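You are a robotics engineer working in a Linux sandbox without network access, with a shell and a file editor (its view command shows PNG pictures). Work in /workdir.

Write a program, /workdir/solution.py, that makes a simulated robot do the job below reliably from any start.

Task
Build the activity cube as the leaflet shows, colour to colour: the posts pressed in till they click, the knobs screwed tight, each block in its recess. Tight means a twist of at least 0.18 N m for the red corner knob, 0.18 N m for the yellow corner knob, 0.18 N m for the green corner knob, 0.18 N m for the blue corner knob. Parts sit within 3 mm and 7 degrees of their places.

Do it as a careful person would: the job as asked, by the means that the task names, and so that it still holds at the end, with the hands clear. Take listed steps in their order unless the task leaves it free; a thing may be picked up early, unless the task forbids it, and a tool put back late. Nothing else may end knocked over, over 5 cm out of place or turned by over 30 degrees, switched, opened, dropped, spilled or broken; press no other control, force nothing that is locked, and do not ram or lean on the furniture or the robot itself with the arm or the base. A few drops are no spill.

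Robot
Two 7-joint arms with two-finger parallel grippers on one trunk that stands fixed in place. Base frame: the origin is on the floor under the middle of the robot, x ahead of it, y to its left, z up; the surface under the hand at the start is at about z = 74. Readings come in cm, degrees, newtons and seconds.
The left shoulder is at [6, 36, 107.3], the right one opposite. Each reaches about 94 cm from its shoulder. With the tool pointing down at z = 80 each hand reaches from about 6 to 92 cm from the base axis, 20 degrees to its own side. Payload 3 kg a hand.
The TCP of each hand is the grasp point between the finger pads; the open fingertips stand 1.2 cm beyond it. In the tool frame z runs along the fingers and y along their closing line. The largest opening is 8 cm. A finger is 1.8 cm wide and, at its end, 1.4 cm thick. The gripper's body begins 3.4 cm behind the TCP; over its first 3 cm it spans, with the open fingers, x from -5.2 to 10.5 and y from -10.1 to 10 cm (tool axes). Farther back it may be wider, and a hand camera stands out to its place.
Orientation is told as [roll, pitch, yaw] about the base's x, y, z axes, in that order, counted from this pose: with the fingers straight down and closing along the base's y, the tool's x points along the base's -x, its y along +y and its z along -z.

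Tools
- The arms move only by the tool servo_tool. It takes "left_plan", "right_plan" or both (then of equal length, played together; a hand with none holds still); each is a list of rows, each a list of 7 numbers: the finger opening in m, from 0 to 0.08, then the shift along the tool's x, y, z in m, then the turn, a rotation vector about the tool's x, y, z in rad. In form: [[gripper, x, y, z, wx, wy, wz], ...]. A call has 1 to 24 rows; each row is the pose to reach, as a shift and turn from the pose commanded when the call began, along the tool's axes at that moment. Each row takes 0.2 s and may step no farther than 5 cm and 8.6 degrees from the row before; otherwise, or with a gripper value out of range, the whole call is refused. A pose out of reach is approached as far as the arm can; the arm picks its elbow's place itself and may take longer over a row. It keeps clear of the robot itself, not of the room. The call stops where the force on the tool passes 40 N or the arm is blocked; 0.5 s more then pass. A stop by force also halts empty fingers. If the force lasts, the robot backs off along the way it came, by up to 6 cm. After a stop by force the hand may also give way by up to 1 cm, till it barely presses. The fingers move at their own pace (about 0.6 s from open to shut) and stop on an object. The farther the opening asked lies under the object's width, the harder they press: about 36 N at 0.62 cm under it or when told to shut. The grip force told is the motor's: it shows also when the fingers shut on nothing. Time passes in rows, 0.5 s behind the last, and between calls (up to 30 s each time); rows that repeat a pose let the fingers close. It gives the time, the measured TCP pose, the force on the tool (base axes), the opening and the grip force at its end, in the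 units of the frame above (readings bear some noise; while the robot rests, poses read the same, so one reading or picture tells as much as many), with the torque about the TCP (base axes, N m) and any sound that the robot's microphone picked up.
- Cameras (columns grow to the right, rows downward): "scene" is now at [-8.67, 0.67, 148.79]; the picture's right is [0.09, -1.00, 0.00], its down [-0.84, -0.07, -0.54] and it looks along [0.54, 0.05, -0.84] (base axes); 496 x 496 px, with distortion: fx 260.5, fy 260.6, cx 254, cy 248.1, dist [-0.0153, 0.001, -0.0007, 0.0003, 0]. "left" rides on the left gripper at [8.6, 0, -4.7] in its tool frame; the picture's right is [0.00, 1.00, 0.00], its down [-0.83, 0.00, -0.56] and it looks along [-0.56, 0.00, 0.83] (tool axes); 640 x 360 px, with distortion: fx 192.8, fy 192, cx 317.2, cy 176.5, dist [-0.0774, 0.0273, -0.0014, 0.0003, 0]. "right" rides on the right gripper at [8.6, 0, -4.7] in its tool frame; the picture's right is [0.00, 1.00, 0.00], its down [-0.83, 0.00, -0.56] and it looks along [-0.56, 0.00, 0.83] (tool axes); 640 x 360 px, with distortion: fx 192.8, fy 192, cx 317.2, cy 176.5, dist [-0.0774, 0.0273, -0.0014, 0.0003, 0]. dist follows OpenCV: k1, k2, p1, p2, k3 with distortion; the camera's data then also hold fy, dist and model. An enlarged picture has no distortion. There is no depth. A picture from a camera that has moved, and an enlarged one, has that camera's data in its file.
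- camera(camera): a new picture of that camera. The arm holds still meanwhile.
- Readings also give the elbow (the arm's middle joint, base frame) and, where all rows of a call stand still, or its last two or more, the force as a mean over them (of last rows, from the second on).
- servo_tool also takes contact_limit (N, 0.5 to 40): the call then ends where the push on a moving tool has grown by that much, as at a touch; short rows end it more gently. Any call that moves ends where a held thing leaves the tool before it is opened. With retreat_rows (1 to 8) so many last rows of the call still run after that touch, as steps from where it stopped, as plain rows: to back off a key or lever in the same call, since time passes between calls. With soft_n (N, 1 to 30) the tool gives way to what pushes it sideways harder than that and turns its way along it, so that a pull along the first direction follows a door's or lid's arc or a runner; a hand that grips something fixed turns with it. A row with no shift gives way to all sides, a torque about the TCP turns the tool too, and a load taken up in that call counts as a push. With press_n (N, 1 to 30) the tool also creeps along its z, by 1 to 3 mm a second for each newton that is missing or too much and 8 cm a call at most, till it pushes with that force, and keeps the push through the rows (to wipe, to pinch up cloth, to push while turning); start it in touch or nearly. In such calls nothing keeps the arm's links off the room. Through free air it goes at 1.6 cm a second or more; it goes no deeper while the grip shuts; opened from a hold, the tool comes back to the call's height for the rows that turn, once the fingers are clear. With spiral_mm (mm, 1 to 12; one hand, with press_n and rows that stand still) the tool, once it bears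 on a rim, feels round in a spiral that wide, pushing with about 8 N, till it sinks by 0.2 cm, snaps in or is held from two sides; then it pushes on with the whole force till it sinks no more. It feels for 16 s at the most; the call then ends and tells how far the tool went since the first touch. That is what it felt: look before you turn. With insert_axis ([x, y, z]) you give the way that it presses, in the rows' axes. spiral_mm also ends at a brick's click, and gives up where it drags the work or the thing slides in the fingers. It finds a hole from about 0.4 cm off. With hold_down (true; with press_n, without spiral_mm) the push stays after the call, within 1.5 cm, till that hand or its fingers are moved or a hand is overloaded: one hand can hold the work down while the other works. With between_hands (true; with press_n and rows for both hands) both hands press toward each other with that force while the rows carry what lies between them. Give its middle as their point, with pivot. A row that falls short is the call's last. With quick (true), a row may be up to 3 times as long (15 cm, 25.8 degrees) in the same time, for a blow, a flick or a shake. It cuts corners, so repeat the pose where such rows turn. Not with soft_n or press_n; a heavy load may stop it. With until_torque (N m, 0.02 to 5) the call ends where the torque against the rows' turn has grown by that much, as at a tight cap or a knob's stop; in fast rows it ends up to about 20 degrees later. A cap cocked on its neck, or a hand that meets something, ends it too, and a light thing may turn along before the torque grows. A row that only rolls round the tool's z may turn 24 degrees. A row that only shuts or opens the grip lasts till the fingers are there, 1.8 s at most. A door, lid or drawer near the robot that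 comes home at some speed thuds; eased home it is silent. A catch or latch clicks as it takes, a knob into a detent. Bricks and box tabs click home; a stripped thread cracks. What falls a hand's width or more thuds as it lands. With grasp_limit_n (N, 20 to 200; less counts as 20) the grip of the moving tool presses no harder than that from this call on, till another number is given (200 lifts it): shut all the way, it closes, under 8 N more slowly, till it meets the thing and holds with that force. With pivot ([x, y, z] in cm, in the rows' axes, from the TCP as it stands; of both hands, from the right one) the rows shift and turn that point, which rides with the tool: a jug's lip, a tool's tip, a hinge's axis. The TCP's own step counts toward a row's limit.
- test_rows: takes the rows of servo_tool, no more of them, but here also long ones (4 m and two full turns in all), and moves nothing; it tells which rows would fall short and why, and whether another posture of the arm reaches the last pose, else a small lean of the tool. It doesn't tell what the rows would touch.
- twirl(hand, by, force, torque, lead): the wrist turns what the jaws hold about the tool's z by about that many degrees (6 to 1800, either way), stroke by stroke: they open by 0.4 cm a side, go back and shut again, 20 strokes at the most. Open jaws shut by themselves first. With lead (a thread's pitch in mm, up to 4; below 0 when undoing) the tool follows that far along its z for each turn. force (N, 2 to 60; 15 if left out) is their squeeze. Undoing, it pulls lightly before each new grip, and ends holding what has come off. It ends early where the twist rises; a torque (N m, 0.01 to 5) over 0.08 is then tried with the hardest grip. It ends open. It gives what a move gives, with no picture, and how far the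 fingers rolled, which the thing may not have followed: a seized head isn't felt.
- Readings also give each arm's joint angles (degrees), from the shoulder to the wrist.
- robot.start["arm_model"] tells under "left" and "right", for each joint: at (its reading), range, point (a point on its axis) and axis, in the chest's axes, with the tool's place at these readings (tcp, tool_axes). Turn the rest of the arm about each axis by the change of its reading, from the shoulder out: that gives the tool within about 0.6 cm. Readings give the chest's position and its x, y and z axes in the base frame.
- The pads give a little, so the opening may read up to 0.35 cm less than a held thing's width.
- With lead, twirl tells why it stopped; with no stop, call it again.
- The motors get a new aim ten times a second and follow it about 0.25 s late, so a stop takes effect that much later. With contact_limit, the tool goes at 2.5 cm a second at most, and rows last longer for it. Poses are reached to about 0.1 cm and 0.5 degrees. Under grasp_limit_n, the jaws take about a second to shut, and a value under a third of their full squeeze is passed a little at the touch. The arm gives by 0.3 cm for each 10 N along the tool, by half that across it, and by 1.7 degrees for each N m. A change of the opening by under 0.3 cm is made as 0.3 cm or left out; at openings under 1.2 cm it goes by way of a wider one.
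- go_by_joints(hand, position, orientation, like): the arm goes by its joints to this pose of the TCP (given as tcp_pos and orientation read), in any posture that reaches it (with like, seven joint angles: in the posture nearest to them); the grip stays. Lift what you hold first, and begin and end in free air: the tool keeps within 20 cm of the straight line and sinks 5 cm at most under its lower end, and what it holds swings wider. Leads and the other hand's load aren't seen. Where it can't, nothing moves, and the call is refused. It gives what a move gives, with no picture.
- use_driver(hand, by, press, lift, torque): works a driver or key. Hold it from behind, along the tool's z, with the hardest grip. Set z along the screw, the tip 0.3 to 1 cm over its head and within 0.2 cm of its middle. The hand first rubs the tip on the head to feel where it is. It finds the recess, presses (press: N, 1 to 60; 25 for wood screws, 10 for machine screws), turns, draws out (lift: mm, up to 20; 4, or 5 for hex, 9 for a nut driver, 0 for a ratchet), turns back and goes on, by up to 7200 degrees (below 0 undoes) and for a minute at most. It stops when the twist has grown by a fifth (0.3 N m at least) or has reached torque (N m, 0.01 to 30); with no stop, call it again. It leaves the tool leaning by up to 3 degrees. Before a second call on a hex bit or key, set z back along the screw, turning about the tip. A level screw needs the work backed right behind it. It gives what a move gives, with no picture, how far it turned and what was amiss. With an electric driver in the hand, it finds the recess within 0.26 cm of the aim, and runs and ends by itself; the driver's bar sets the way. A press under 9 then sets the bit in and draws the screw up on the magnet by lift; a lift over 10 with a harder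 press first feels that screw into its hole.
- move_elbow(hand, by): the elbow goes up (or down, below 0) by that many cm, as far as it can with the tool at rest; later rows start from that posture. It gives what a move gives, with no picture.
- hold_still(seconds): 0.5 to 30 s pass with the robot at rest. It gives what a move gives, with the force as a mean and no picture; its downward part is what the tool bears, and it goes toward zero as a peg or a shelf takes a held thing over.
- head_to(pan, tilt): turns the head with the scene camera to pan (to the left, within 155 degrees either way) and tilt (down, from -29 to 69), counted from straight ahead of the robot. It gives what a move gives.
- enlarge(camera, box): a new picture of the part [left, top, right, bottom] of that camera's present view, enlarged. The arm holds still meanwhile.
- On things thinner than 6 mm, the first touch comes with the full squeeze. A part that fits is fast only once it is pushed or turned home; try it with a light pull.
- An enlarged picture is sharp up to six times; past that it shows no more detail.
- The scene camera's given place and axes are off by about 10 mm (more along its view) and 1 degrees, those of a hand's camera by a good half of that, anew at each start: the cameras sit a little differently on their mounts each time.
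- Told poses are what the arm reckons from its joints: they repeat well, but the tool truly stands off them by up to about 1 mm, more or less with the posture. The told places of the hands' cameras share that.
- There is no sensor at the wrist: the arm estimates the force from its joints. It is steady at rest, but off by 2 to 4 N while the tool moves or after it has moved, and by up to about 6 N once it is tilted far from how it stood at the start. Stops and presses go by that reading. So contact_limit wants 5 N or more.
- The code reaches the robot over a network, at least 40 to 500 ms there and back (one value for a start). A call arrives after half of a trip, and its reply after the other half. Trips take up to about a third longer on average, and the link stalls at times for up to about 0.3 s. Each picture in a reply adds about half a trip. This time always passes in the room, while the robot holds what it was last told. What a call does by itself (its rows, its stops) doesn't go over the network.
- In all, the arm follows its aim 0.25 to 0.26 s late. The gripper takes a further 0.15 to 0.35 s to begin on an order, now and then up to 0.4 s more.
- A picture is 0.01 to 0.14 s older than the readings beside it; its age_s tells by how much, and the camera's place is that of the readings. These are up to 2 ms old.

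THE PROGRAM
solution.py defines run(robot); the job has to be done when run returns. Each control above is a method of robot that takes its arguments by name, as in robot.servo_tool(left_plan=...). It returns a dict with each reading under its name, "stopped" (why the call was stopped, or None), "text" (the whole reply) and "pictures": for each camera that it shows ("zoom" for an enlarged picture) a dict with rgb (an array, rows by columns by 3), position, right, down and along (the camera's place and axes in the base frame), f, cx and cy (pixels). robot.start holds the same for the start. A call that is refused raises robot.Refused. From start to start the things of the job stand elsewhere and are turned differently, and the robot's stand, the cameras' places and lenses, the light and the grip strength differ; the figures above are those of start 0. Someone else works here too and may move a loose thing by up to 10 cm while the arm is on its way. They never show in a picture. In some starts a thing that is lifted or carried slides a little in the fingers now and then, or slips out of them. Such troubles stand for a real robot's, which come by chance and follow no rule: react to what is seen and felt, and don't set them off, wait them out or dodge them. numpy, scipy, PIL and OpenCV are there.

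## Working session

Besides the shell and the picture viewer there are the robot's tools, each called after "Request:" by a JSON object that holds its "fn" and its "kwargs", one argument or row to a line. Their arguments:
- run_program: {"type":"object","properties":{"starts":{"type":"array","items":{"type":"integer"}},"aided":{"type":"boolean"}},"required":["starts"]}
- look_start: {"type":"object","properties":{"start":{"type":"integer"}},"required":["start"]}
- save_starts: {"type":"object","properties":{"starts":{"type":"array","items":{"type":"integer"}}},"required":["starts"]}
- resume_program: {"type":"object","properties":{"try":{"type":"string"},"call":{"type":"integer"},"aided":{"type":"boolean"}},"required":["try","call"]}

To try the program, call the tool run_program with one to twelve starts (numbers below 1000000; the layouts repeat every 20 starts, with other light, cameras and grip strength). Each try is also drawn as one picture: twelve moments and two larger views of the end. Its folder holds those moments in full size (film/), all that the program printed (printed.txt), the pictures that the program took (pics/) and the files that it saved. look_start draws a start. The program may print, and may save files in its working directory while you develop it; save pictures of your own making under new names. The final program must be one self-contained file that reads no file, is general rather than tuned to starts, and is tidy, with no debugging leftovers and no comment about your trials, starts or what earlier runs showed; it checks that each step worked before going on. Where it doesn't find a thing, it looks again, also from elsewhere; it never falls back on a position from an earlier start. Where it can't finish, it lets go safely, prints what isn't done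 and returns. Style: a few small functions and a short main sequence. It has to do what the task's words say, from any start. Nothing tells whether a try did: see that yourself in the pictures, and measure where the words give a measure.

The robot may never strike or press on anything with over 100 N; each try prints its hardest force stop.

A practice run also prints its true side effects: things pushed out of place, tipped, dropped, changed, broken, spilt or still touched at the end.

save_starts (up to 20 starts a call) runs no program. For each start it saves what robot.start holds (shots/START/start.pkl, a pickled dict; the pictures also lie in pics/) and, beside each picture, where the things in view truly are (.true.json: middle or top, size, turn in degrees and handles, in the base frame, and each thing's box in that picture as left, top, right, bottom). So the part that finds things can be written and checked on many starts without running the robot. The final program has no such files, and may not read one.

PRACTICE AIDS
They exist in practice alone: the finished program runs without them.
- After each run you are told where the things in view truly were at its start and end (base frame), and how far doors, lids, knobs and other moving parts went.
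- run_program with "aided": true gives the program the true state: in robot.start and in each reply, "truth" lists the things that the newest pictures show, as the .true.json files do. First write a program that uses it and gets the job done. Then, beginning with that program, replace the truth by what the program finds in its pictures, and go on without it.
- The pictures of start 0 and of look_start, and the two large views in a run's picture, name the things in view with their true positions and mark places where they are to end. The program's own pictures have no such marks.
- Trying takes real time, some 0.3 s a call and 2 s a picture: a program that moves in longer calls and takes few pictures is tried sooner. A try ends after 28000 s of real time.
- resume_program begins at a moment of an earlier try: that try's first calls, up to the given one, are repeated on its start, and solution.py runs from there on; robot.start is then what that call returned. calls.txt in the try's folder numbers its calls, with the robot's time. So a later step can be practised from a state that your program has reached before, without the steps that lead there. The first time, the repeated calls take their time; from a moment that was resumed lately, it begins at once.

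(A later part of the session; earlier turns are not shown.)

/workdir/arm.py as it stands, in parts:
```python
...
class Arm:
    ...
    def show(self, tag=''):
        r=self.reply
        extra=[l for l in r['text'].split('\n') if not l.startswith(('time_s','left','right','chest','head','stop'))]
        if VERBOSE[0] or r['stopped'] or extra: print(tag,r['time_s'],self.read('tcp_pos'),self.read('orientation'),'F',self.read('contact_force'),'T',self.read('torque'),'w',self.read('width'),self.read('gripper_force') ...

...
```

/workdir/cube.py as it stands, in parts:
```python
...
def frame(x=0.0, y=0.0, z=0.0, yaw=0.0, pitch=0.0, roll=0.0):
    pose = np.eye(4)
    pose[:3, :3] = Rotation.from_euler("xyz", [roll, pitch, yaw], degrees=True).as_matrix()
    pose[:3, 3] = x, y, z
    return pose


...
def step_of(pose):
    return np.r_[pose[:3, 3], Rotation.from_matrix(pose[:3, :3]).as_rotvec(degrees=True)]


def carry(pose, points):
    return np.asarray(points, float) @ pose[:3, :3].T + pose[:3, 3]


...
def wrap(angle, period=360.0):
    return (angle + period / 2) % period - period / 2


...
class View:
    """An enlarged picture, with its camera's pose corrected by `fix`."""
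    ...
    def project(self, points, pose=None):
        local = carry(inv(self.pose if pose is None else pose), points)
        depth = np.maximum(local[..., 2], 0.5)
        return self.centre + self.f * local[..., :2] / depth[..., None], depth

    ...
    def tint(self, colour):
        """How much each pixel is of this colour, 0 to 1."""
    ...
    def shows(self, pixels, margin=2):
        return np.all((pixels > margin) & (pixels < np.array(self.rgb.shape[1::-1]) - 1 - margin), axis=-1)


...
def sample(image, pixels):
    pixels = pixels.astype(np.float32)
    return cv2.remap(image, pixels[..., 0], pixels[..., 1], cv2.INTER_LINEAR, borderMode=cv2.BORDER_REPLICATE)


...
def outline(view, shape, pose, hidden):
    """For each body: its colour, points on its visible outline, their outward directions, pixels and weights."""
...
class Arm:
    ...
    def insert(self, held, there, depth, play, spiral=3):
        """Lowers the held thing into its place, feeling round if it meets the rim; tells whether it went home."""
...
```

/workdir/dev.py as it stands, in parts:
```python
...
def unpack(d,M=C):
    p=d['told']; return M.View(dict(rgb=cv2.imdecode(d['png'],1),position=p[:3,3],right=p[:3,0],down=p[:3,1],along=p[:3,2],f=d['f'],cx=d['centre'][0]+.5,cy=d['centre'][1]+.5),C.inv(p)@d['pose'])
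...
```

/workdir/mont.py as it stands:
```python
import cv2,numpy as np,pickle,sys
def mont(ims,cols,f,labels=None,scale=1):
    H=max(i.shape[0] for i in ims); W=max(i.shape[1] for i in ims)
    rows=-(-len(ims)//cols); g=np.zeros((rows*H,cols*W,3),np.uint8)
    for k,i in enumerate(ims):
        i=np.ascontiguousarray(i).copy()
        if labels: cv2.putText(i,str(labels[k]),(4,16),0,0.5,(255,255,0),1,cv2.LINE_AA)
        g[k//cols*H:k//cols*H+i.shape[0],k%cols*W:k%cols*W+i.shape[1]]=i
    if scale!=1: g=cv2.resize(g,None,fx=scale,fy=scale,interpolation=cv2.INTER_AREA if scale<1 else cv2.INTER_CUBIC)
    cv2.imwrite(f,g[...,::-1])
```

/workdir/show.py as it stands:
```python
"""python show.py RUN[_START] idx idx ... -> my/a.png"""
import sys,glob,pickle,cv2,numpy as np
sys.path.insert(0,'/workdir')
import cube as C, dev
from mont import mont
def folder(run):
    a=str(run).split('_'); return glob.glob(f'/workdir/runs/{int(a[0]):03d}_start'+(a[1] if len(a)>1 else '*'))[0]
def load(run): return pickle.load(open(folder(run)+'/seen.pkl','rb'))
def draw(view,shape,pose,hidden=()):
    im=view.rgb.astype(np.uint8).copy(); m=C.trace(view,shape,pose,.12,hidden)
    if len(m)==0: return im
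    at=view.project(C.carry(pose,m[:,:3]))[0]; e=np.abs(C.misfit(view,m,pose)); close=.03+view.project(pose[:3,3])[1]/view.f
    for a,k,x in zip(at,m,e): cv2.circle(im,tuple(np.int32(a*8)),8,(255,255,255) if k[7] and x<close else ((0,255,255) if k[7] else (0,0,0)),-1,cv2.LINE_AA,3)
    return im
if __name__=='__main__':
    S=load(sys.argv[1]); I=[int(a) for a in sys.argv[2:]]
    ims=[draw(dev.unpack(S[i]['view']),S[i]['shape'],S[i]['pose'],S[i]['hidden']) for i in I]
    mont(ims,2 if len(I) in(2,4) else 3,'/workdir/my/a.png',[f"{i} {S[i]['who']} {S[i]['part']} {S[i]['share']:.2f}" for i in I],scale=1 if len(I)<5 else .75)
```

View /workdir/my/a.png

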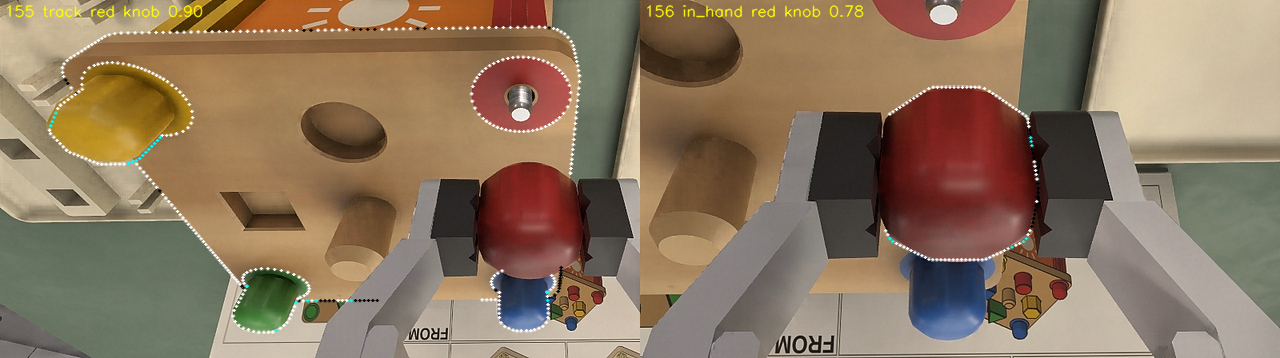

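```bash
cd /workdir && awk '/=  pink panel call/{f=1} f{print} /=  held pink/{exit}' runs/025_start31/log.txt | grep -E 'likeliest [HA]|locate|reach_for|!!' | awk '{ if($2=="fit"){ if($NF>b){b=$NF;l=$0} } else { if(l)print l; l="";b=-1; print} } END{print l}' | cut -c1-150; echo; awk '/=  orange panel call/{f=1} f{print} /=  held orange/{exit}' runs/025_start31/log.txt | grep -E 'likeliest [HA]|locate|reach_for|!!' | awk '{ if($2=="fit"){ if($NF>b){b=$NF;l=$0} } else { if(l)print l; l="";b=-1; print} } END{print l}' | cut -c1-150; echo; grep -B3 "no longer" runs/025_start3[2478]/log.txt | grep fit | cut -c1-150
```

```text
 276    likeliest Head [ 63.18 -14.35  60.88]
 284   fit locate 47 [ 61.85 -17.69  74.4    0.03] d [ 0.06 -0.34  0.    0.    0.   -0.85] 0.5
 291    likeliest Head [ 57.4  -14.69 -71.72]
 297   fit locate 66 [  61.76  -12.45   74.4  -179.8 ] d [ -1.45   0.69   0.     0.     0.   -12.07] 0.26
 302    likeliest Arm [ 60.26 -23.43 -40.02]
 308   fit locate 79 [ 61.8  -22.71  74.4    0.  ] d [ 0.3  -0.39  0.    0.    0.   21.17] 0.3
 314    likeliest Head None
 314    likeliest Arm [ 58.44 -25.91 -40.04]
 322   fit locate 94 [ 61.68 -23.98  74.4   -3.43] d [ 1.18 -0.7   0.    0.    0.   17.75] 0.18
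 322 !! Setback: it is not to be seen
 329    likeliest Head [ 63.2  -14.32  61.16]
 341   fit reach_for 115 [ 61.87 -17.62  74.4   -0.45] d [ 0.02  0.07  0.    0.    0.   -0.48] 0.69

 508    likeliest Head [34.45 20.95  3.41]
 515   fit locate 163 [35.22 17.37 74.4  -4.32] d [-0.36 -0.82  0.    0.    0.    0.84] 0.17
 521    likeliest Head [34.32 -0.6  -0.12]
 528   fit locate 184 [35.19 -1.57 74.4   4.69] d [-0.33 -0.56  0.    0.    0.    4.81] 0.17
 534    likeliest Arm [62.71 34.58  1.35]
 540   fit locate 196 [62.58 30.6  74.4  30.27] d [-0.56 -0.82  0.    0.    0.    3.21] 0.09
 547    likeliest Head [34.69 29.59 -0.03]
 553   fit locate 208 [35.87 26.51 74.4  -0.01] d [-0.22 -0.27  0.    0.    0.    0.02] 0.15
 559    likeliest Arm [67.03 34.41 14.27]
 566   fit locate 228 [68.88 32.17 74.4  85.15] d [0.07 0.96 0.   0.   0.   0.6 ] 0.11
 566 !! Setback: it is not to be seen
 574    likeliest Head [34.22 19.2   0.15]
 580   fit locate 244 [35.33 19.89 74.4   0.01] d [-0.29 -0.71  0.    0.    0.   -0.14] 0.2
 587    likeliest Head [34.69 29.12 -0.07]
 593   fit locate 253 [35.84 25.79 74.4  -0.04] d [-0.25 -0.73  0.    0.    0.    0.03] 0.16
 599    likeliest Arm [ 68.02 -17.8   -0.68]
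 605   fit locate 263 [ 68.03 -17.64  74.4   -0.12] d [0.01 0.15 0.   0.   0.   0.57] 0.85

runs/025_start32/log.txt-1623   fit reach_for 205 [ 40.5   32.56  74.4  -90.21] d [0. 0. 0. 0. 0. 0.] 0.0
runs/025_start34/log.txt-1477   fit reach_for 179 [ 47.92  22.55  74.4  -59.97] d [-0.37  0.43  0.    0.    0.    0.1 ] 0.15
runs/025_start37/log.txt-1161   fit reach_for 145 [ 52.04 -31.06  74.4   74.97] d [ -0.38  -0.05   0.     0.     0.   -11.45] 0.37
runs/025_start37/log.txt-1180   fit reach_for 156 [ 52.09 -31.12  74.4   87.58] d [-0.49 -0.06  0.    0.    0.   -4.39] 0.37
runs/025_start37/log.txt-1708   fit reach_for 194 [ 50.65  37.63  74.4  120.44] d [0. 0. 0. 0. 0. 0.] 0.0
runs/025_start38/log.txt- 935   fit reach_for 119 [ 67.23 -34.03  74.4   90.87] d [0. 0. 0. 0. 0. 0.] 0.0
```

```bash
cd /workdir && python - <<'P'
import show
S=show.load('25_31')
for i,e in enumerate(S):
    if e['who']=='likeliest' and (36<i<47 or 150<i<163): print(i,e['part'],show.C.step_of(e['pose'])[[0,1,5]].round(1),round(e['share'],2))
P
ls runs/025_start31/pics | wc -l; ls runs/025_start31/pics | head -5
```

```text
42 pink panel [ 62.4 -14.   62.7] 0.16
43 pink panel [ 63.2 -14.3  61.3] 0.2
44 pink panel [ 63.2 -14.4  60.9] 0.21
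45 pink panel [ 57.4 -14.8 -70.7] 0.14
46 pink panel [ 61.2 -22.3  49.4] 0.03
157 orange panel [34.6 -4.  -7.1] 0.07
158 orange panel [34.5 -1.  -2.5] 0.12
159 orange panel [34.4 21.   3.4] 0.15
160 orange panel [34.4 19.5 -3.1] 0.12
161 orange panel [34.7 30.  -0. ] 0.13
162 orange panel [34.5 -4.2 -2.2] 0.1
570
000_left.json
000_left.png
000_right.json
000_right.png
000_scene.json
```

```bash
cd /workdir && python - <<'P'
import show,dev,cv2,glob,json,numpy as np
from mont import mont
fs=sorted(glob.glob('runs/025_start31/pics/*.png'))
print([f.split('/')[-1] for f in fs[95:135]])
P
grep -n "enlarge" runs/025_start31/calls.txt | sed -n '50,62p' | cut -c1-150; grep -E "=  (pink|orange) panel call" runs/025_start31/log.txt
```

```text
['260_zoom.png', '261_zoom.png', '262_zoom.png', '263_zoom.png', '264_zoom.png', '267_zoom.png', '272_zoom.png', '273_zoom.png', '274_zoom.png', '275_zoom.png', '276_zoom.png', '277_zoom.png', '278_zoom.png', '282_zoom.png', '285_zoom.png', '293_zoom.png', '294_zoom.png', '307_zoom.png', '308_zoom.png', '312_zoom.png', '313_zoom.png', '314_zoom.png', '315_zoom.png', '316_zoom.png', '317_zoom.png', '321_zoom.png', '324_zoom.png', '331_zoom.png', '332_zoom.png', '343_zoom.png', '344_zoom.png', '349_zoom.png', '350_zoom.png', '351_zoom.png', '354_zoom.png', '357_zoom.png', '366_zoom.png', '367_zoom.png', '378_zoom.png', '379_zoom.png']
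131:131 197.3 s enlarge
141:141 215.9 s enlarge
142:142 216.3 s enlarge
155:155 238.5 s enlarge
156:156 238.8 s enlarge
157:157 239.0 s enlarge
158:158 239.2 s enlarge
160:160 242.1 s enlarge
163:163 244.6 s enlarge
170:170 259.9 s enlarge
171:171 260.6 s enlarge
179:179 276.9 s enlarge
180:180 277.2 s enlarge
 270 =  pink panel call 175
 324 =  pink panel call 233
 501 =  orange panel call 336
 568 =  orange panel call 407
```

```bash
cd /workdir && python - <<'P'
import cv2,glob,numpy as np
from mont import mont
d='runs/025_start31/pics/'
fs=[f for f in sorted(glob.glob(d+'*.png')) if 176<=int(f.split('/')[-1][:3])<=192 or 337<=int(f.split('/')[-1][:3])<=343]
print([f.split('/')[-1][:3] for f in fs])
pick=[f for f in fs if f.split('/')[-1][:3] in('180','181','189','190','191','343')]
import show,dev
S=show.load('25_31')
ims=[cv2.imread(d+'180_zoom.png')[...,::-1],show.draw(dev.unpack(S[44]['view']),S[44]['shape'],S[44]['pose']),cv2.imread(d+'344_zoom.png')[...,::-1],show.draw(dev.unpack(S[47]['view']),S[47]['shape'],S[47]['pose'],S[47]['hidden']),show.draw(dev.unpack(S[159]['view']),S[159]['shape'],S[159]['pose']),show.draw(dev.unpack(S[263]['view']),S[263]['shape'],S[263]['pose'],S[263]['hidden'])]
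ims=[cv2.copyMakeBorder(np.ascontiguousarray(i),0,496-i.shape[0],0,640-i.shape[1],0) for i in ims]
mont(ims,3,'my/a.png',list('abcdef'),scale=.8)
P
```

```text
['185', '186', '187', '188', '190', '343'][ WARN:0@0.248] global loadsave.cpp:275 findDecoder imread_('runs/025_start31/pics/180_zoom.png'): can't open/read file: check file path/integrity
Traceback (most recent call last):
  File "<stdin>", line 9, in <module>
TypeError: 'NoneType' object is not subscriptable
```

View /workdir/my/a.png

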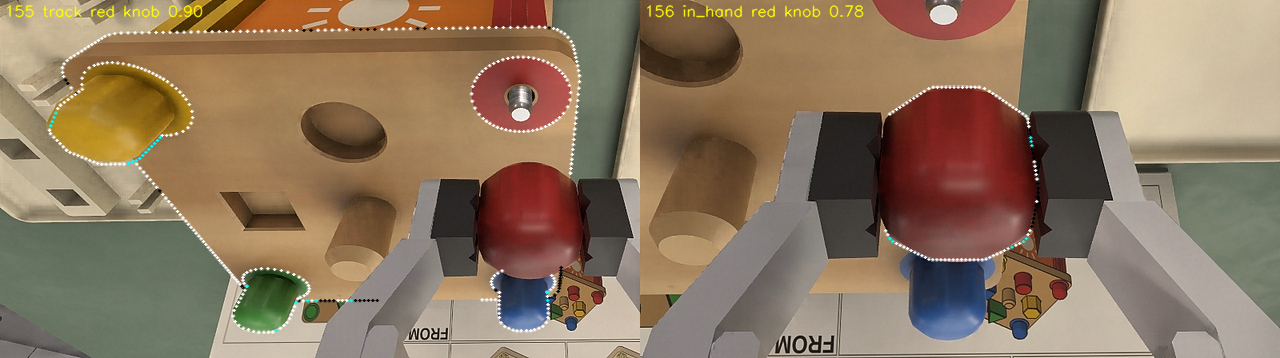

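```bash
cd /workdir && python - <<'P'
import cv2,glob,numpy as np
from mont import mont
d='runs/025_start31/pics/'
import show,dev
S=show.load('25_31')
def dr(i): return show.draw(dev.unpack(S[i]['view']),S[i]['shape'],S[i]['pose'],S[i]['hidden'])
ims=[cv2.imread(d+'185_zoom.png')[...,::-1],dr(44),dr(47),dr(159),dr(263),dr(115)]
ims=[cv2.copyMakeBorder(np.ascontiguousarray(i),0,496-i.shape[0],0,640-i.shape[1],0) for i in ims]
mont(ims,3,'my/a.png',list('abcdef'),scale=.8)
P
cat runs/025_start31/calls.txt | sed -n '175,192p' | cut -c1-80 | tr '\n' ';'
```

```text
175 270.1 s servo_tool;176 271.7 s servo_tool;177 275.8 s servo_tool;178 276.8 s go_by_joints;179 276.9 s enlarge;180 277.2 s enlarge;181 277.5 s enlarge;182 277.7 s enlarge;183 278.0 s enlarge;184 278.2 s enlarge;185 278.5 s enlarge;186 283.1 s servo_tool;187 284.2 s servo_tool;188 284.4 s enlarge;189 286.1 s servo_tool;190 290.9 s servo_tool;191 291.9 s go_by_joints;192 292.0 s enlarge;
```

View /workdir/my/a.png

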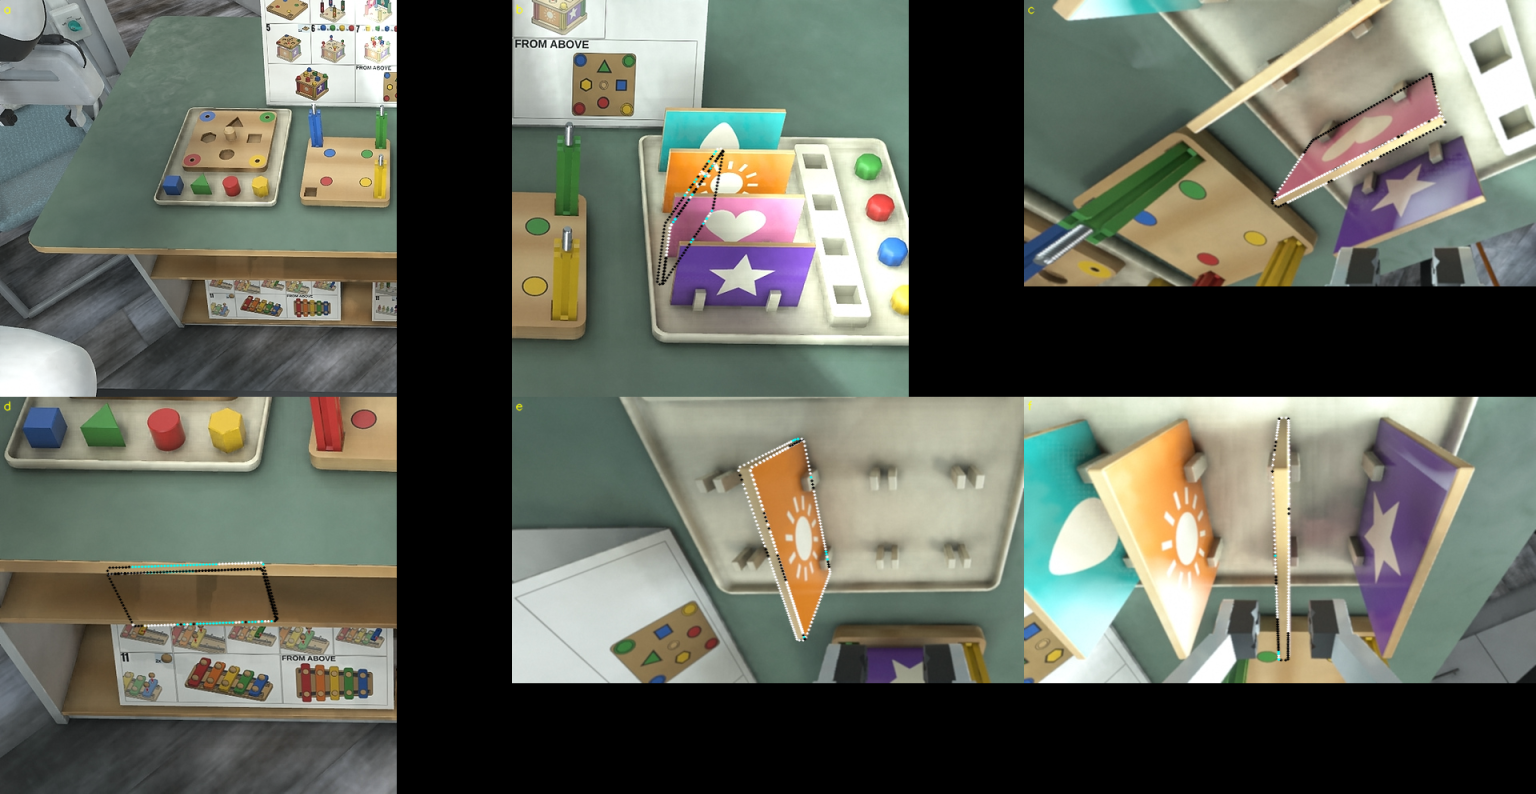

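```bash
cd /workdir && cat > my/stat.py <<'P'
import sys; sys.path.insert(0,'/workdir')
import numpy as np, cube as C, dev, show, collections, glob, pickle
R=collections.defaultdict(list)
for d in sorted(sum([glob.glob('/workdir/runs/%03d_*'%int(r)) for r in sys.argv[1:]],[])):
    S=pickle.load(open(d+'/seen.pkl','rb')); run=d.split('/')[-1].replace('start','').lstrip('0')
    best={}
    for i,e in enumerate(S):
        k=(e['who'],e['part'],id(e['view']) if e['who']!='likeliest' else 0)
        if k not in best or e['share']>best[k][0]: best[k]=(round(e['share'],2),run,i)
    for (who,part,_),v in best.items(): R[who,part if 'panel' in part and who in('locate','likeliest') else part.split()[-1] if part else ''].append(v)
for k in sorted(R):
    a=sorted(R[k]); s=[x[0] for x in a]
    print(k,len(a),np.percentile(s,[25,50,75]).round(2),' '.join(f'{x[0]}:{x[1]}:{x[2]}' for x in a[:5]))
P
python my/stat.py 25 23
```

```text
('astray', 'block') 48 [0.98 0.99 1.  ] 0.96:23_21:251 0.97:23_20:260 0.97:25_34:211 0.97:25_38:156 0.97:25_39:208
('astray', 'lid') 13 [0.97 0.98 0.99] 0.95:25_36:98 0.95:25_38:107 0.97:23_20:152 0.97:25_32:122 0.97:25_33:111
('astray', 'panel') 52 [0.82 0.92 0.95] 0.67:23_23:121 0.67:25_35:56 0.68:23_23:89 0.71:25_33:89 0.71:25_34:96
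('in_hand', 'block') 48 [0.96 0.99 1.  ] 0.68:25_39:169 0.85:23_21:230 0.86:25_32:196 0.9:23_21:246 0.94:25_31:325
('in_hand', 'knob') 52 [0.81 0.87 0.91] 0.64:25_35:140 0.68:25_37:169 0.69:25_34:149 0.77:25_36:122 0.78:23_20:163
('in_hand', 'lid') 13 [0.9  0.91 0.92] 0.89:25_32:119 0.9:25_30:104 0.9:25_31:283 0.9:25_35:112 0.9:25_36:94
('in_hand', 'panel') 52 [0.82 0.94 0.97] 0.41:25_32:97 0.68:23_21:146 0.68:25_34:112 0.68:25_35:72 0.73:25_32:58
('in_hand', 'post') 52 [0.97 0.98 1.  ] 0.84:23_21:61 0.86:23_23:62 0.92:23_23:23 0.92:25_31:12 0.92:25_36:23
('likeliest', '') 13 [0.87 0.94 0.98] 0.45:25_32:1 0.73:25_31:0 0.74:25_39:0 0.87:25_36:0 0.87:25_38:0
('likeliest', 'block') 48 [0.98 1.   1.  ] 0.77:23_20:237 0.8:25_39:165 0.83:25_32:181 0.86:25_30:144 0.88:25_36:132
('likeliest', 'knob') 52 [0.97 1.   1.  ] 0.92:23_20:166 0.92:25_30:120 0.94:25_33:145 0.96:25_31:289 0.96:25_34:128
('likeliest', 'lid') 13 [0.59 0.76 0.92] 0.39:25_32:109 0.44:25_31:274 0.49:25_36:90 0.59:25_39:121 0.69:25_35:109
('likeliest', 'orange panel') 13 [0.72 0.79 0.84] 0.62:25_32:92 0.64:23_20:123 0.67:25_39:105 0.72:23_21:132 0.76:23_23:126
('likeliest', 'pink panel') 13 [0.55 0.57 0.66] 0.21:25_31:44 0.48:23_23:66 0.53:23_20:66 0.55:25_36:35 0.56:25_32:41
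('likeliest', 'post') 52 [0.81 0.88 0.95] 0.6:25_32:30 0.61:25_31:7 0.61:25_31:25 0.63:25_35:23 0.66:25_35:5
('likeliest', 'purple panel') 13 [0.64 0.72 0.77] 0.49:23_20:107 0.56:23_21:105 0.58:25_39:85 0.64:23_23:106 0.65:25_36:66
('likeliest', 'teal panel') 13 [0.46 0.57 0.64] 0.31:23_21:90 0.38:23_20:92 0.38:23_23:90 0.46:25_36:50 0.52:25_31:125
('locate', 'block') 51 [0.96 1.   1.  ] 0.77:23_20:221 0.78:25_34:172 0.8:23_20:243 0.82:25_31:335 0.82:25_32:182
('locate', 'knob') 65 [0.78 0.89 0.94] 0.39:25_35:175 0.4:25_35:225 0.41:25_35:262 0.42:25_35:250 0.43:25_35:201
('locate', 'lid') 13 [0.98 0.98 0.99] 0.97:23_20:144 0.97:23_21:160 0.97:25_32:115 0.98:23_23:153 0.98:25_33:104
('locate', 'orange panel') 20 [0.17 0.78 0.85] 0.09:25_31:196 0.11:25_31:228 0.15:25_31:208 0.16:25_31:253 0.17:25_31:163
('locate', 'pink panel') 17 [0.52 0.69 0.75] 0.18:25_31:94 0.26:25_31:66 0.3:25_31:79 0.5:25_31:47 0.52:25_31:106
('locate', 'post') 54 [0.98 0.98 0.98] 0.89:25_35:24 0.93:23_20:58 0.93:25_31:26 0.95:25_31:8 0.95:25_35:6
('locate', 'purple panel') 13 [0.76 0.78 0.81] 0.56:25_35:85 0.69:25_31:145 0.71:25_39:95 0.76:23_21:111 0.76:25_34:80
('locate', 'teal panel') 13 [0.81 0.83 0.86] 0.71:25_35:60 0.71:25_39:66 0.74:25_34:61 0.81:23_21:95 0.82:25_31:128
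('reach_for', 'block') 51 [0.98 1.   1.  ] 0.0:25_32:205 0.0:25_37:194 0.15:25_34:179 0.9:25_38:170 0.91:23_20:228
('reach_for', 'knob') 56 [0.86 0.91 0.96] 0.0:23_20:186 0.0:25_38:119 0.37:25_37:145 0.37:25_37:156 0.4:25_37:167
('reach_for', 'lid') 13 [0.99 1.   1.  ] 0.98:23_20:145 0.98:25_36:92 0.99:25_37:111 0.99:25_38:100 1.0:23_21:161
('reach_for', 'panel') 52 [0.68 0.78 0.88] 0.45:25_39:52 0.47:25_32:54 0.47:25_35:49 0.51:25_34:50 0.54:25_39:111
('reach_for', 'post') 54 [0.99 0.99 1.  ] 0.92:25_38:13 0.95:25_31:27 0.95:25_38:29 0.98:25_33:25 0.98:25_35:33
('track', '') 18 [1. 1. 1.] 1.0:23_20:12 1.0:23_21:12 1.0:23_23:12 1.0:23_23:13 1.0:25_30:2
('track', 'block') 96 [0.94 0.96 0.97] 0.88:25_34:216 0.89:25_32:220 0.89:25_38:182 0.9:23_21:261 0.9:25_37:220
('track', 'knob') 52 [0.91 0.92 0.94] 0.86:25_32:176 0.86:25_38:111 0.86:25_38:124 0.87:23_20:161 0.87:25_39:144
('track', 'lid') 26 [0.96 0.98 0.99] 0.95:23_21:153 0.95:23_23:146 0.95:25_35:108 0.95:25_38:105 0.96:23_20:137
('track', 'panel') 104 [0.96 0.97 0.98] 0.91:23_23:138 0.93:25_34:109 0.94:23_23:82 0.94:23_23:98 0.94:25_32:96
('track', 'post') 52 [0.95 0.99 0.99] 0.88:23_21:60 0.91:25_36:30 0.92:23_20:60 0.93:25_34:27 0.93:25_39:23
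```

```bash
cd /workdir && cat > my/multi.py <<'P'
import sys; sys.path.insert(0,'/workdir')
import show,dev,cv2,numpy as np
from mont import mont
ims=[];names=[];cache={}
for a in sys.argv[1:]:
    r,i=a.split(':'); S=cache.setdefault(r,None) or show.load(r); cache[r]=S; e=S[int(i)]
    im=show.draw(dev.unpack(e['view']),e['shape'],e['pose'],e['hidden'])
    if im.shape[0]!=360: im=cv2.copyMakeBorder(cv2.resize(im,(360,360)),0,0,0,280,0)
    ims.append(im); names.append(f"{a} {e['who']} {e['part']} {e['share']:.2f}")
mont(ims,2 if len(ims) in(2,4) else 3,'/workdir/my/a.png',names,scale=1 if len(ims)<5 else .75)
P
python my/multi.py 25_37:145 25_32:97 25_39:52 25_32:54 25_35:49 25_35:140
```

```text
(no output)
```

View /workdir/my/a.png

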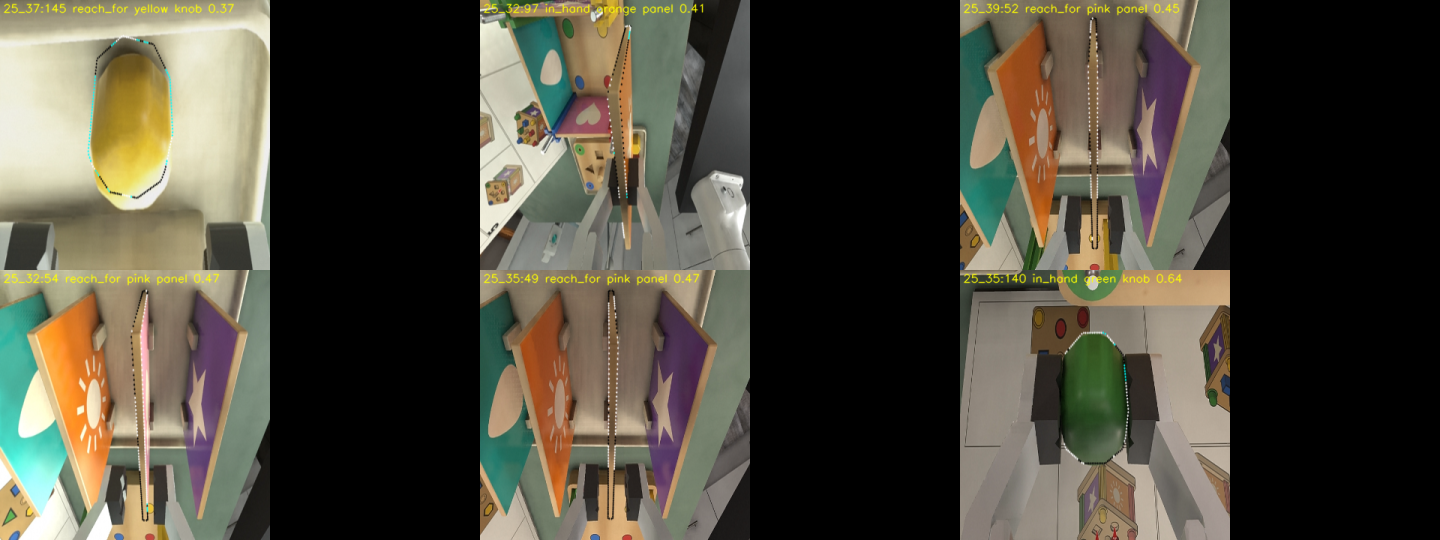

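```bash
cd /workdir && sed -i 's/if im.shape\[0\]!=360: im=cv2.copyMakeBorder(cv2.resize(im,(360,360)),0,0,0,280,0)/im=cv2.copyMakeBorder(cv2.resize(im,(360,360)),0,0,0,280,0) if im.shape[1]<600 else cv2.resize(im,(640,360))/' my/multi.py && cat > my/wb.py <<'P'
import sys; sys.path.insert(0,'/workdir')
import numpy as np, cube as C, dev, show, glob, pickle
np.set_printoptions(precision=2,suppress=True,linewidth=200)
def chroma(v,pts):
    px=v.project(pts)[0]; px=px[v.shows(px)]
    if len(px)<5: return None
    c=np.median(C.sample(v.rgb,px[None])[0],0); return np.r_[c[0]/c[1],c[2]/c[1],c[1]/100]
for d in sorted(glob.glob('/workdir/runs/02[35]_*')):
    S=pickle.load(open(d+'/seen.pkl','rb')); out={'Rw':[],'Rt':[],'Lw':[],'Lt':[]}; done=set()
    for e in S:
        if id(e['view']) in done or e['share']<.6: continue
        done.add(id(e['view']))
        if e['who']=='track' and 'post' in e['part']:
            out['Rw'].append(chroma(dev.unpack(e['view']),C.carry(e['pose'],C.box((-2,-1,0,1,2),(-6,-2,0,2,6),(2,)))))
        if e['who']=='track' and e['part']=='':
            out['Lw'].append(chroma(dev.unpack(e['view']),C.carry(e['pose'],C.box((-2,-1,0,1,2),(-6,-2,0,2,6),(2,)))))
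        if e['who']=='locate' and 'knob' in e['part']:
            out['Rt'].append(chroma(dev.unpack(e['view']),C.carry(C.frame(*e['pose'][:3,3]),C.box((-3.3,-3,-2.7,2.7,3,3.3),(-.5,0,.5,1),(0,)))))
        if e['who']=='locate' and 'block' in e['part']:
            out['Lt'].append(chroma(dev.unpack(e['view']),C.carry(C.frame(*e['pose'][:3,3]),C.box((3,3.5,4),(-2,-1,0,1,2),(0,)))))
    s=d[-2:]
    for k,v in out.items():
        v=np.array([x for x in v if x is not None])
        s+=f' {k} '+(str(v.mean(0))+'±%.2f'%v[:,:2].std(0).max() if len(v) else '-')
    print(s)
P
python my/wb.py
```

```text
20 Rw [1.17 0.74 1.49]±0.02 Rt [1.   0.89 1.52]±0.01 Lw [1.23 0.74 1.42]±0.00 Lt [1.08 0.88 1.25]±0.00
21 Rw [1.14 0.75 1.51]±0.02 Rt [0.98 0.92 2.04]±0.01 Lw [1.18 0.75 1.71]±0.00 Lt [1.03 0.89 1.74]±0.01
23 Rw [1.19 0.7  1.75]±0.02 Rt [1.01 0.88 2.21]±0.02 Lw [1.16 0.71 1.96]±0.01 Lt [1.   0.88 1.87]±0.01
30 Rw [1.15 0.75 1.93]±0.02 Rt [1.   0.91 2.38]±0.01 Lw [1.14 0.75 2.  ]±0.00 Lt [0.99 0.89 2.04]±0.01
31 Rw [1.15 0.73 1.57]±0.02 Rt [0.99 0.89 1.82]±0.01 Lw [1.15 0.73 1.77]±0.00 Lt [1.01 0.86 1.53]±0.01
32 Rw [1.21 0.68 1.65]±0.03 Rt [1.   0.92 2.54]±0.07 Lw [1.2  0.7  1.52]±0.00 Lt [1.05 0.82 1.51]±0.01
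33 Rw [1.17 0.7  1.41]±0.04 Rt [1.   0.88 1.98]±0.01 Lw [1.19 0.68 1.34]±0.01 Lt [1.04 0.84 1.39]±0.01
34 Rw [1.28 0.67 1.61]±0.04 Rt [1.1  0.84 2.01]±0.01 Lw [1.19 0.69 1.61]±0.00 Lt [1.03 0.8  1.45]±0.01
35 Rw [1.26 0.69 1.43]±0.02 Rt [1.09 0.84 1.78]±0.01 Lw [1.13 0.72 1.81]±0.00 Lt -
36 Rw [1.1  0.75 1.66]±0.02 Rt [0.95 0.92 2.14]±0.01 Lw [1.13 0.76 1.99]±0.00 Lt [0.97 0.89 1.84]±0.01
37 Rw [1.18 0.7  1.71]±0.02 Rt [1.02 0.84 1.98]±0.01 Lw [1.18 0.71 1.9 ]±0.00 Lt [1.05 0.84 1.76]±0.01
38 Rw [1.17 0.74 1.68]±0.04 Rt [1.01 0.9  1.94]±0.02 Lw [1.17 0.73 1.51]±0.00 Lt [1.03 0.88 1.33]±0.01
39 Rw [1.22 0.68 1.63]±0.02 Rt [1.06 0.83 2.02]±0.00 Lw [1.13 0.73 1.55]±0.00 Lt [0.98 0.89 1.61]±0.01
```

```bash
cd /workdir && cat > my/bench.py <<'P'
"""saved views with the white balance of their camera"""
import sys; sys.path.insert(0,'/workdir')
import numpy as np, cube as C, dev, glob, pickle, cv2, collections
np.set_printoptions(precision=2,suppress=True,linewidth=200)
def cam(e):
    v=e['view']
    return 'head' if v['told'][2,3]>130 else tuple(np.round((C.inv(v['told'])@v['pose'])[:3,3],3))
def wood(e):
    v=raw(e); px=v.project(C.carry(e['pose'],C.box((-2,-1,0,1,2),(-6,-2,0,2,6),(2,))))[0]; px=px[v.shows(px)]
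    c=np.median(C.sample(v.rgb,px[None])[0],0); return c/c[1]
def view(d,gain):
    p=d['told']; return C.View(dict(rgb=cv2.imdecode(d['png'],1)*np.float32(gain),position=p[:3,3],right=p[:3,0],down=p[:3,1],along=p[:3,2],f=d['f'],cx=d['centre'][0]+.5,cy=d['centre'][1]+.5),C.inv(p)@d['pose'])
def raw(e): return view(e['view'],1)
def load(d):
    S=pickle.load(open(d+'/seen.pkl','rb')); W={}
    for e in S:
        if ((e['who']=='track' and (e['part']=='' or 'post' in e['part'])) or (e['who']=='likeliest' and e['part']=='')) and e['share']>.44 and cam(e) not in W: W[cam(e)]=wood(e)
    best={}
    for i,e in enumerate(S):
        e['i']=i; e['wood']=W.get(cam(e))
        k=(e['who'],e['part'],id(e['view']) if e['who']!='likeliest' else 0)
        if k not in best or e['share']>best[k]['share']: best[k]=e
    return list(best.values()),W
def runs(*ns): return sorted(sum([glob.glob('/workdir/runs/%03d_*'%int(r)) for r in ns],[]))
def rescore(target,ns,only=lambda e:True,low=4):
    R=collections.defaultdict(list)
    for d in runs(*ns):
        run=d.split('/')[-1].replace('start','').lstrip('0')
        for e in load(d)[0]:
            if e['share']<.33 or e['wood'] is None or not only(e) or (run=='25_35' and e['i']>159): continue
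            v=view(e['view'],1 if target is None else np.array(target)/e['wood'])
            p,s=C.fit(v,e['shape'],e['guess'],e['slack'] if e['slack'] is not None else C.STANDING,e['hidden'],0.5 if e['who']=='in_hand' else 0.6)
            R[e['part'].split()[-1] if e['part'] else '',e['who']].append((round(s,2),run,e['i']))
    for k in sorted(R):
        a=sorted(R[k]); s=[x[0] for x in a]
        print(*k,len(a),np.percentile(s,[10,25,50,75]),' '.join(f'{x[0]}:{x[1]}:{x[2]}' for x in a[:low]))
if __name__=='__main__':
    rescore(eval(sys.argv[1]),sys.argv[2:],lambda e: e['who']!='track' or e['i']%4==0)
P
(python my/bench.py "(1.165,1,.815)" 25 23 > my/b1.txt &  python my/bench.py "None" 25 23 > my/b0.txt; wait); cut -c1-100 my/b0.txt > my/x0; cut -c1-100 my/b1.txt > my/x1; paste -d'\n' my/x0 my/x1 | grep -E "panel|knob (loc|rea|in_)|lid lik|^ lik|post lik|block (in|loc)"
```

```text
 likeliest 13 [0.75 0.87 0.93 0.98] 0.46:25_32:0 0.75:25_31:0 0.75:25_39:0 0.87:25_38:0
 likeliest 13 [0.75 0.87 0.93 0.98] 0.46:25_32:0 0.75:25_31:0 0.75:25_39:0 0.87:25_38:0
block in_hand 48 [0.94 0.96 0.98 1.  ] 0.68:25_39:169 0.82:25_32:196 0.86:23_21:230 0.9:23_21:246
block in_hand 48 [0.79 0.9  0.97 1.  ] 0.63:23_21:278 0.68:25_39:202 0.69:25_39:169 0.71:23_23:271
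block locate 51 [0.84 0.96 1.   1.  ] 0.74:25_34:170 0.78:23_20:219 0.8:25_31:335 0.82:23_20:243
block locate 51 [0.97 1.   1.   1.  ] 0.85:23_20:219 0.86:25_34:170 0.91:25_31:335 0.97:23_20:243
knob in_hand 52 [0.76 0.8  0.86 0.9 ] 0.07:25_38:114 0.62:25_34:149 0.63:25_35:140 0.65:25_37:169
knob in_hand 52 [0.19 0.56 0.73 0.85] 0.08:25_31:303 0.09:23_21:206 0.13:23_20:198 0.15:25_38:114
knob locate 56 [0.73 0.84 0.9  0.94] 0.66:25_32:160 0.67:25_37:158 0.69:25_35:129 0.69:25_37:136
knob locate 56 [0.77 0.89 0.94 0.96] 0.62:23_23:181 0.7:25_33:130 0.7:25_34:138 0.71:25_32:160
knob reach_for 54 [0.72 0.85 0.92 0.96] 0.38:25_37:145 0.38:25_37:156 0.39:25_37:167 0.65:23_23:195
knob reach_for 54 [0.69 0.92 0.96 0.98] 0.52:25_37:156 0.57:23_23:182 0.65:25_37:167 0.66:25_37:129
lid likeliest 13 [0.46 0.59 0.74 0.92] 0.39:25_32:109 0.45:25_31:274 0.49:25_36:90 0.59:25_39:121
lid likeliest 13 [0.45 0.6  0.75 0.92] 0.39:25_32:109 0.44:25_31:274 0.49:25_36:90 0.6:25_39:121
panel astray 52 [0.72 0.81 0.92 0.95] 0.67:23_23:121 0.68:23_23:89 0.68:25_35:56 0.71:25_33:89
panel astray 52 [0.8  0.86 0.89 0.94] 0.71:25_38:84 0.72:25_33:89 0.74:23_23:104 0.74:25_32:88
panel in_hand 52 [0.74 0.81 0.93 0.97] 0.37:25_32:97 0.66:23_21:146 0.68:25_35:71 0.69:25_34:110
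panel in_hand 52 [0.7  0.76 0.88 0.97] 0.4:25_32:97 0.68:25_30:55 0.68:25_34:110 0.7:23_21:82
panel likeliest 50 [0.48 0.56 0.66 0.78] 0.36:23_23:90 0.38:23_20:92 0.45:23_23:66 0.46:23_20:107
panel likeliest 50 [0.45 0.52 0.65 0.76] 0.27:23_20:92 0.31:23_23:90 0.39:23_23:66 0.42:25_38:36
panel locate 53 [0.65 0.71 0.78 0.84] 0.51:25_31:47 0.52:25_31:106 0.56:25_34:41 0.58:25_35:85
panel locate 53 [0.63 0.68 0.75 0.84] 0.24:25_34:102 0.32:25_38:65 0.57:23_23:72 0.57:25_32:45
panel reach_for 52 [0.56 0.7  0.77 0.87] 0.42:25_39:52 0.44:25_35:49 0.47:25_32:54 0.49:25_34:50
panel reach_for 52 [0.67 0.76 0.82 0.86] 0.52:25_32:95 0.61:25_36:57 0.62:23_23:97 0.63:25_36:41
panel track 16 [0.94 0.96 0.97 0.99] 0.94:25_32:96 0.94:25_33:64 0.94:25_35:100 0.96:25_31:116
panel track 16 [0.94 0.95 0.97 0.98] 0.88:25_33:64 0.93:25_35:100 0.94:25_32:96 0.95:25_31:116
post likeliest 52 [0.67 0.81 0.86 0.95] 0.57:25_31:25 0.62:25_32:30 0.63:25_35:23 0.64:25_31:7
post likeliest 52 [0.64 0.79 0.86 0.94] 0.53:25_35:5 0.55:25_33:20 0.57:25_31:25 0.57:25_32:30
```

```bash
cd /workdir && cat > my/hs.py <<'P'
import sys; sys.path.insert(0,'/workdir'); sys.path.insert(0,'/workdir/my')
from bench import *
target=eval(sys.argv[1])
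IN=collections.defaultdict(list); OUT=collections.defaultdict(list)
for d in runs(25,23):
    for e in load(d)[0]:
        if e['share']<.45 or e['wood'] is None or e['who'] in('track',) or (d.endswith('35') and e['i']>159): continue
        v=view(e['view'],1 if target is None else np.array(target)/e['wood'])
        for colour,points,normals,at,w in C.outline(v,e['shape'],e['pose'],e['hidden']):
            k=(colour,'panel' if 'panel' in e['part'] and colour=='wood' else '')
            step=max(1,len(at)//12)
            hsv=v.hsv[np.clip((at-3*normals)[::step,1].round().astype(int),0,v.hsv.shape[0]-1),np.clip((at-3*normals)[::step,0].round().astype(int),0,v.hsv.shape[1]-1)]
            IN[k].append(hsv)
            OUT[k].append(np.c_[C.sample(v.tint(colour),(at-3*normals)[None,::step])[0],C.sample(v.tint(colour),(at+3*normals)[None,::step])[0]])
for k in sorted(IN):
    a=np.vstack(IN[k]); o=np.vstack(OUT[k]); h=C.HUES[k[0]][0]
    P=[3,15,50,85,97]
    print(f'{k[0]:6s}{k[1]:6s}',C.HUES[k[0]],'hue',np.percentile(C.wrap(a[:,0]-h)+h,P).round(),'sat',np.percentile(a[:,1],P),'in',np.percentile(o[:,0],[5,15,50]),'out',np.percentile(o[:,1],[50,70,85,95]))
P
(python my/hs.py "(1.165,1,.815)" > my/b1.txt &  python my/hs.py "None" > my/b0.txt; wait); paste -d'\n' my/b0.txt my/b1.txt
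```

```text
blue         (218, 15) hue [211. 216. 217. 220. 224.] sat [0.21 0.39 0.58 0.66 0.72] in [0.24 0.38 0.57] out [0.   0.   0.   0.05]
blue         (218, 15) hue [218. 220. 222. 225. 228.] sat [0.34 0.46 0.63 0.71 0.74] in [0.34 0.44 0.63] out [0.   0.   0.04 0.18]
green        (118, 22) hue [ 91. 103. 111. 119. 125.] sat [0.25 0.4  0.49 0.55 0.58] in [0.18 0.34 0.48] out [0.   0.   0.   0.09]
green        (118, 22) hue [103. 113. 122. 128. 148.] sat [0.21 0.35 0.44 0.49 0.52] in [0.13 0.33 0.43] out [0.   0.   0.   0.02]
orange       (24, 11) hue [22. 25. 28. 32. 43.] sat [0.2  0.57 0.74 0.81 0.85] in [0.11 0.51 0.73] out [0.09 0.2  0.32 0.44]
orange       (24, 11) hue [15. 23. 26. 29. 34.] sat [0.1  0.5  0.71 0.78 0.81] in [0.12 0.46 0.71] out [0.21 0.25 0.28 0.38]
pink         (334, 17) hue [267. 330. 346. 361. 394.] sat [0.22 0.32 0.4  0.47 0.56] in [0.   0.   0.25] out [0. 0. 0. 0.]
pink         (334, 17) hue [261. 312. 330. 344. 375.] sat [0.17 0.3  0.4  0.44 0.61] in [0.   0.   0.33] out [0.   0.   0.   0.03]
purple       (263, 17) hue [230. 257. 269. 296. 399.] sat [0.11 0.27 0.43 0.53 0.57] in [0.   0.   0.38] out [0. 0. 0. 0.]
purple       (263, 17) hue [232. 253. 261. 270. 382.] sat [0.09 0.33 0.5  0.58 0.61] in [0.   0.06 0.48] out [0.   0.   0.   0.02]
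red          (2, 16) hue [-0.  2.  4.  7. 14.] sat [0.34 0.53 0.65 0.71 0.75] in [0.36 0.53 0.65] out [0.  0.  0.  0.2]
red          (2, 16) hue [-15.  -4.  -1.   2.   7.] sat [0.29 0.51 0.61 0.67 0.7 ] in [0.3  0.5  0.61] out [0.01 0.03 0.06 0.24]
teal         (176, 15) hue [ 28. 108. 170. 179. 187.] sat [0.15 0.29 0.56 0.7  0.85] in [0.   0.   0.48] out [0. 0. 0. 0.]
teal         (176, 15) hue [ 27. 172. 187. 191. 199.] sat [0.08 0.33 0.6  0.73 0.84] in [0.   0.02 0.41] out [0.   0.   0.   0.11]
wood         (36, 12) hue [29. 33. 36. 39. 53.] sat [0.21 0.33 0.4  0.46 0.49] in [0.1  0.32 0.4 ] out [0.01 0.12 0.2  0.27]
wood         (36, 12) hue [17. 28. 31. 33. 45.] sat [0.17 0.26 0.33 0.38 0.41] in [0.04 0.24 0.31] out [0.02 0.06 0.11 0.17]
wood  panel  (36, 12) hue [23. 32. 37. 41. 48.] sat [0.2  0.3  0.39 0.47 0.53] in [0.06 0.26 0.38] out [0.   0.1  0.24 0.37]
wood  panel  (36, 12) hue [-11.  26.  29.  33.  38.] sat [0.1  0.21 0.29 0.35 0.43] in [0.   0.15 0.26] out [0.   0.   0.09 0.28]
yellow       (50, 10) hue [40. 43. 46. 49. 56.] sat [0.4  0.61 0.74 0.79 0.82] in [0.37 0.55 0.72] out [0.08 0.16 0.22 0.29]
yellow       (50, 10) hue [40. 43. 46. 48. 55.] sat [0.32 0.56 0.7  0.76 0.78] in [0.26 0.5  0.68] out [0.   0.01 0.04 0.13]
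```

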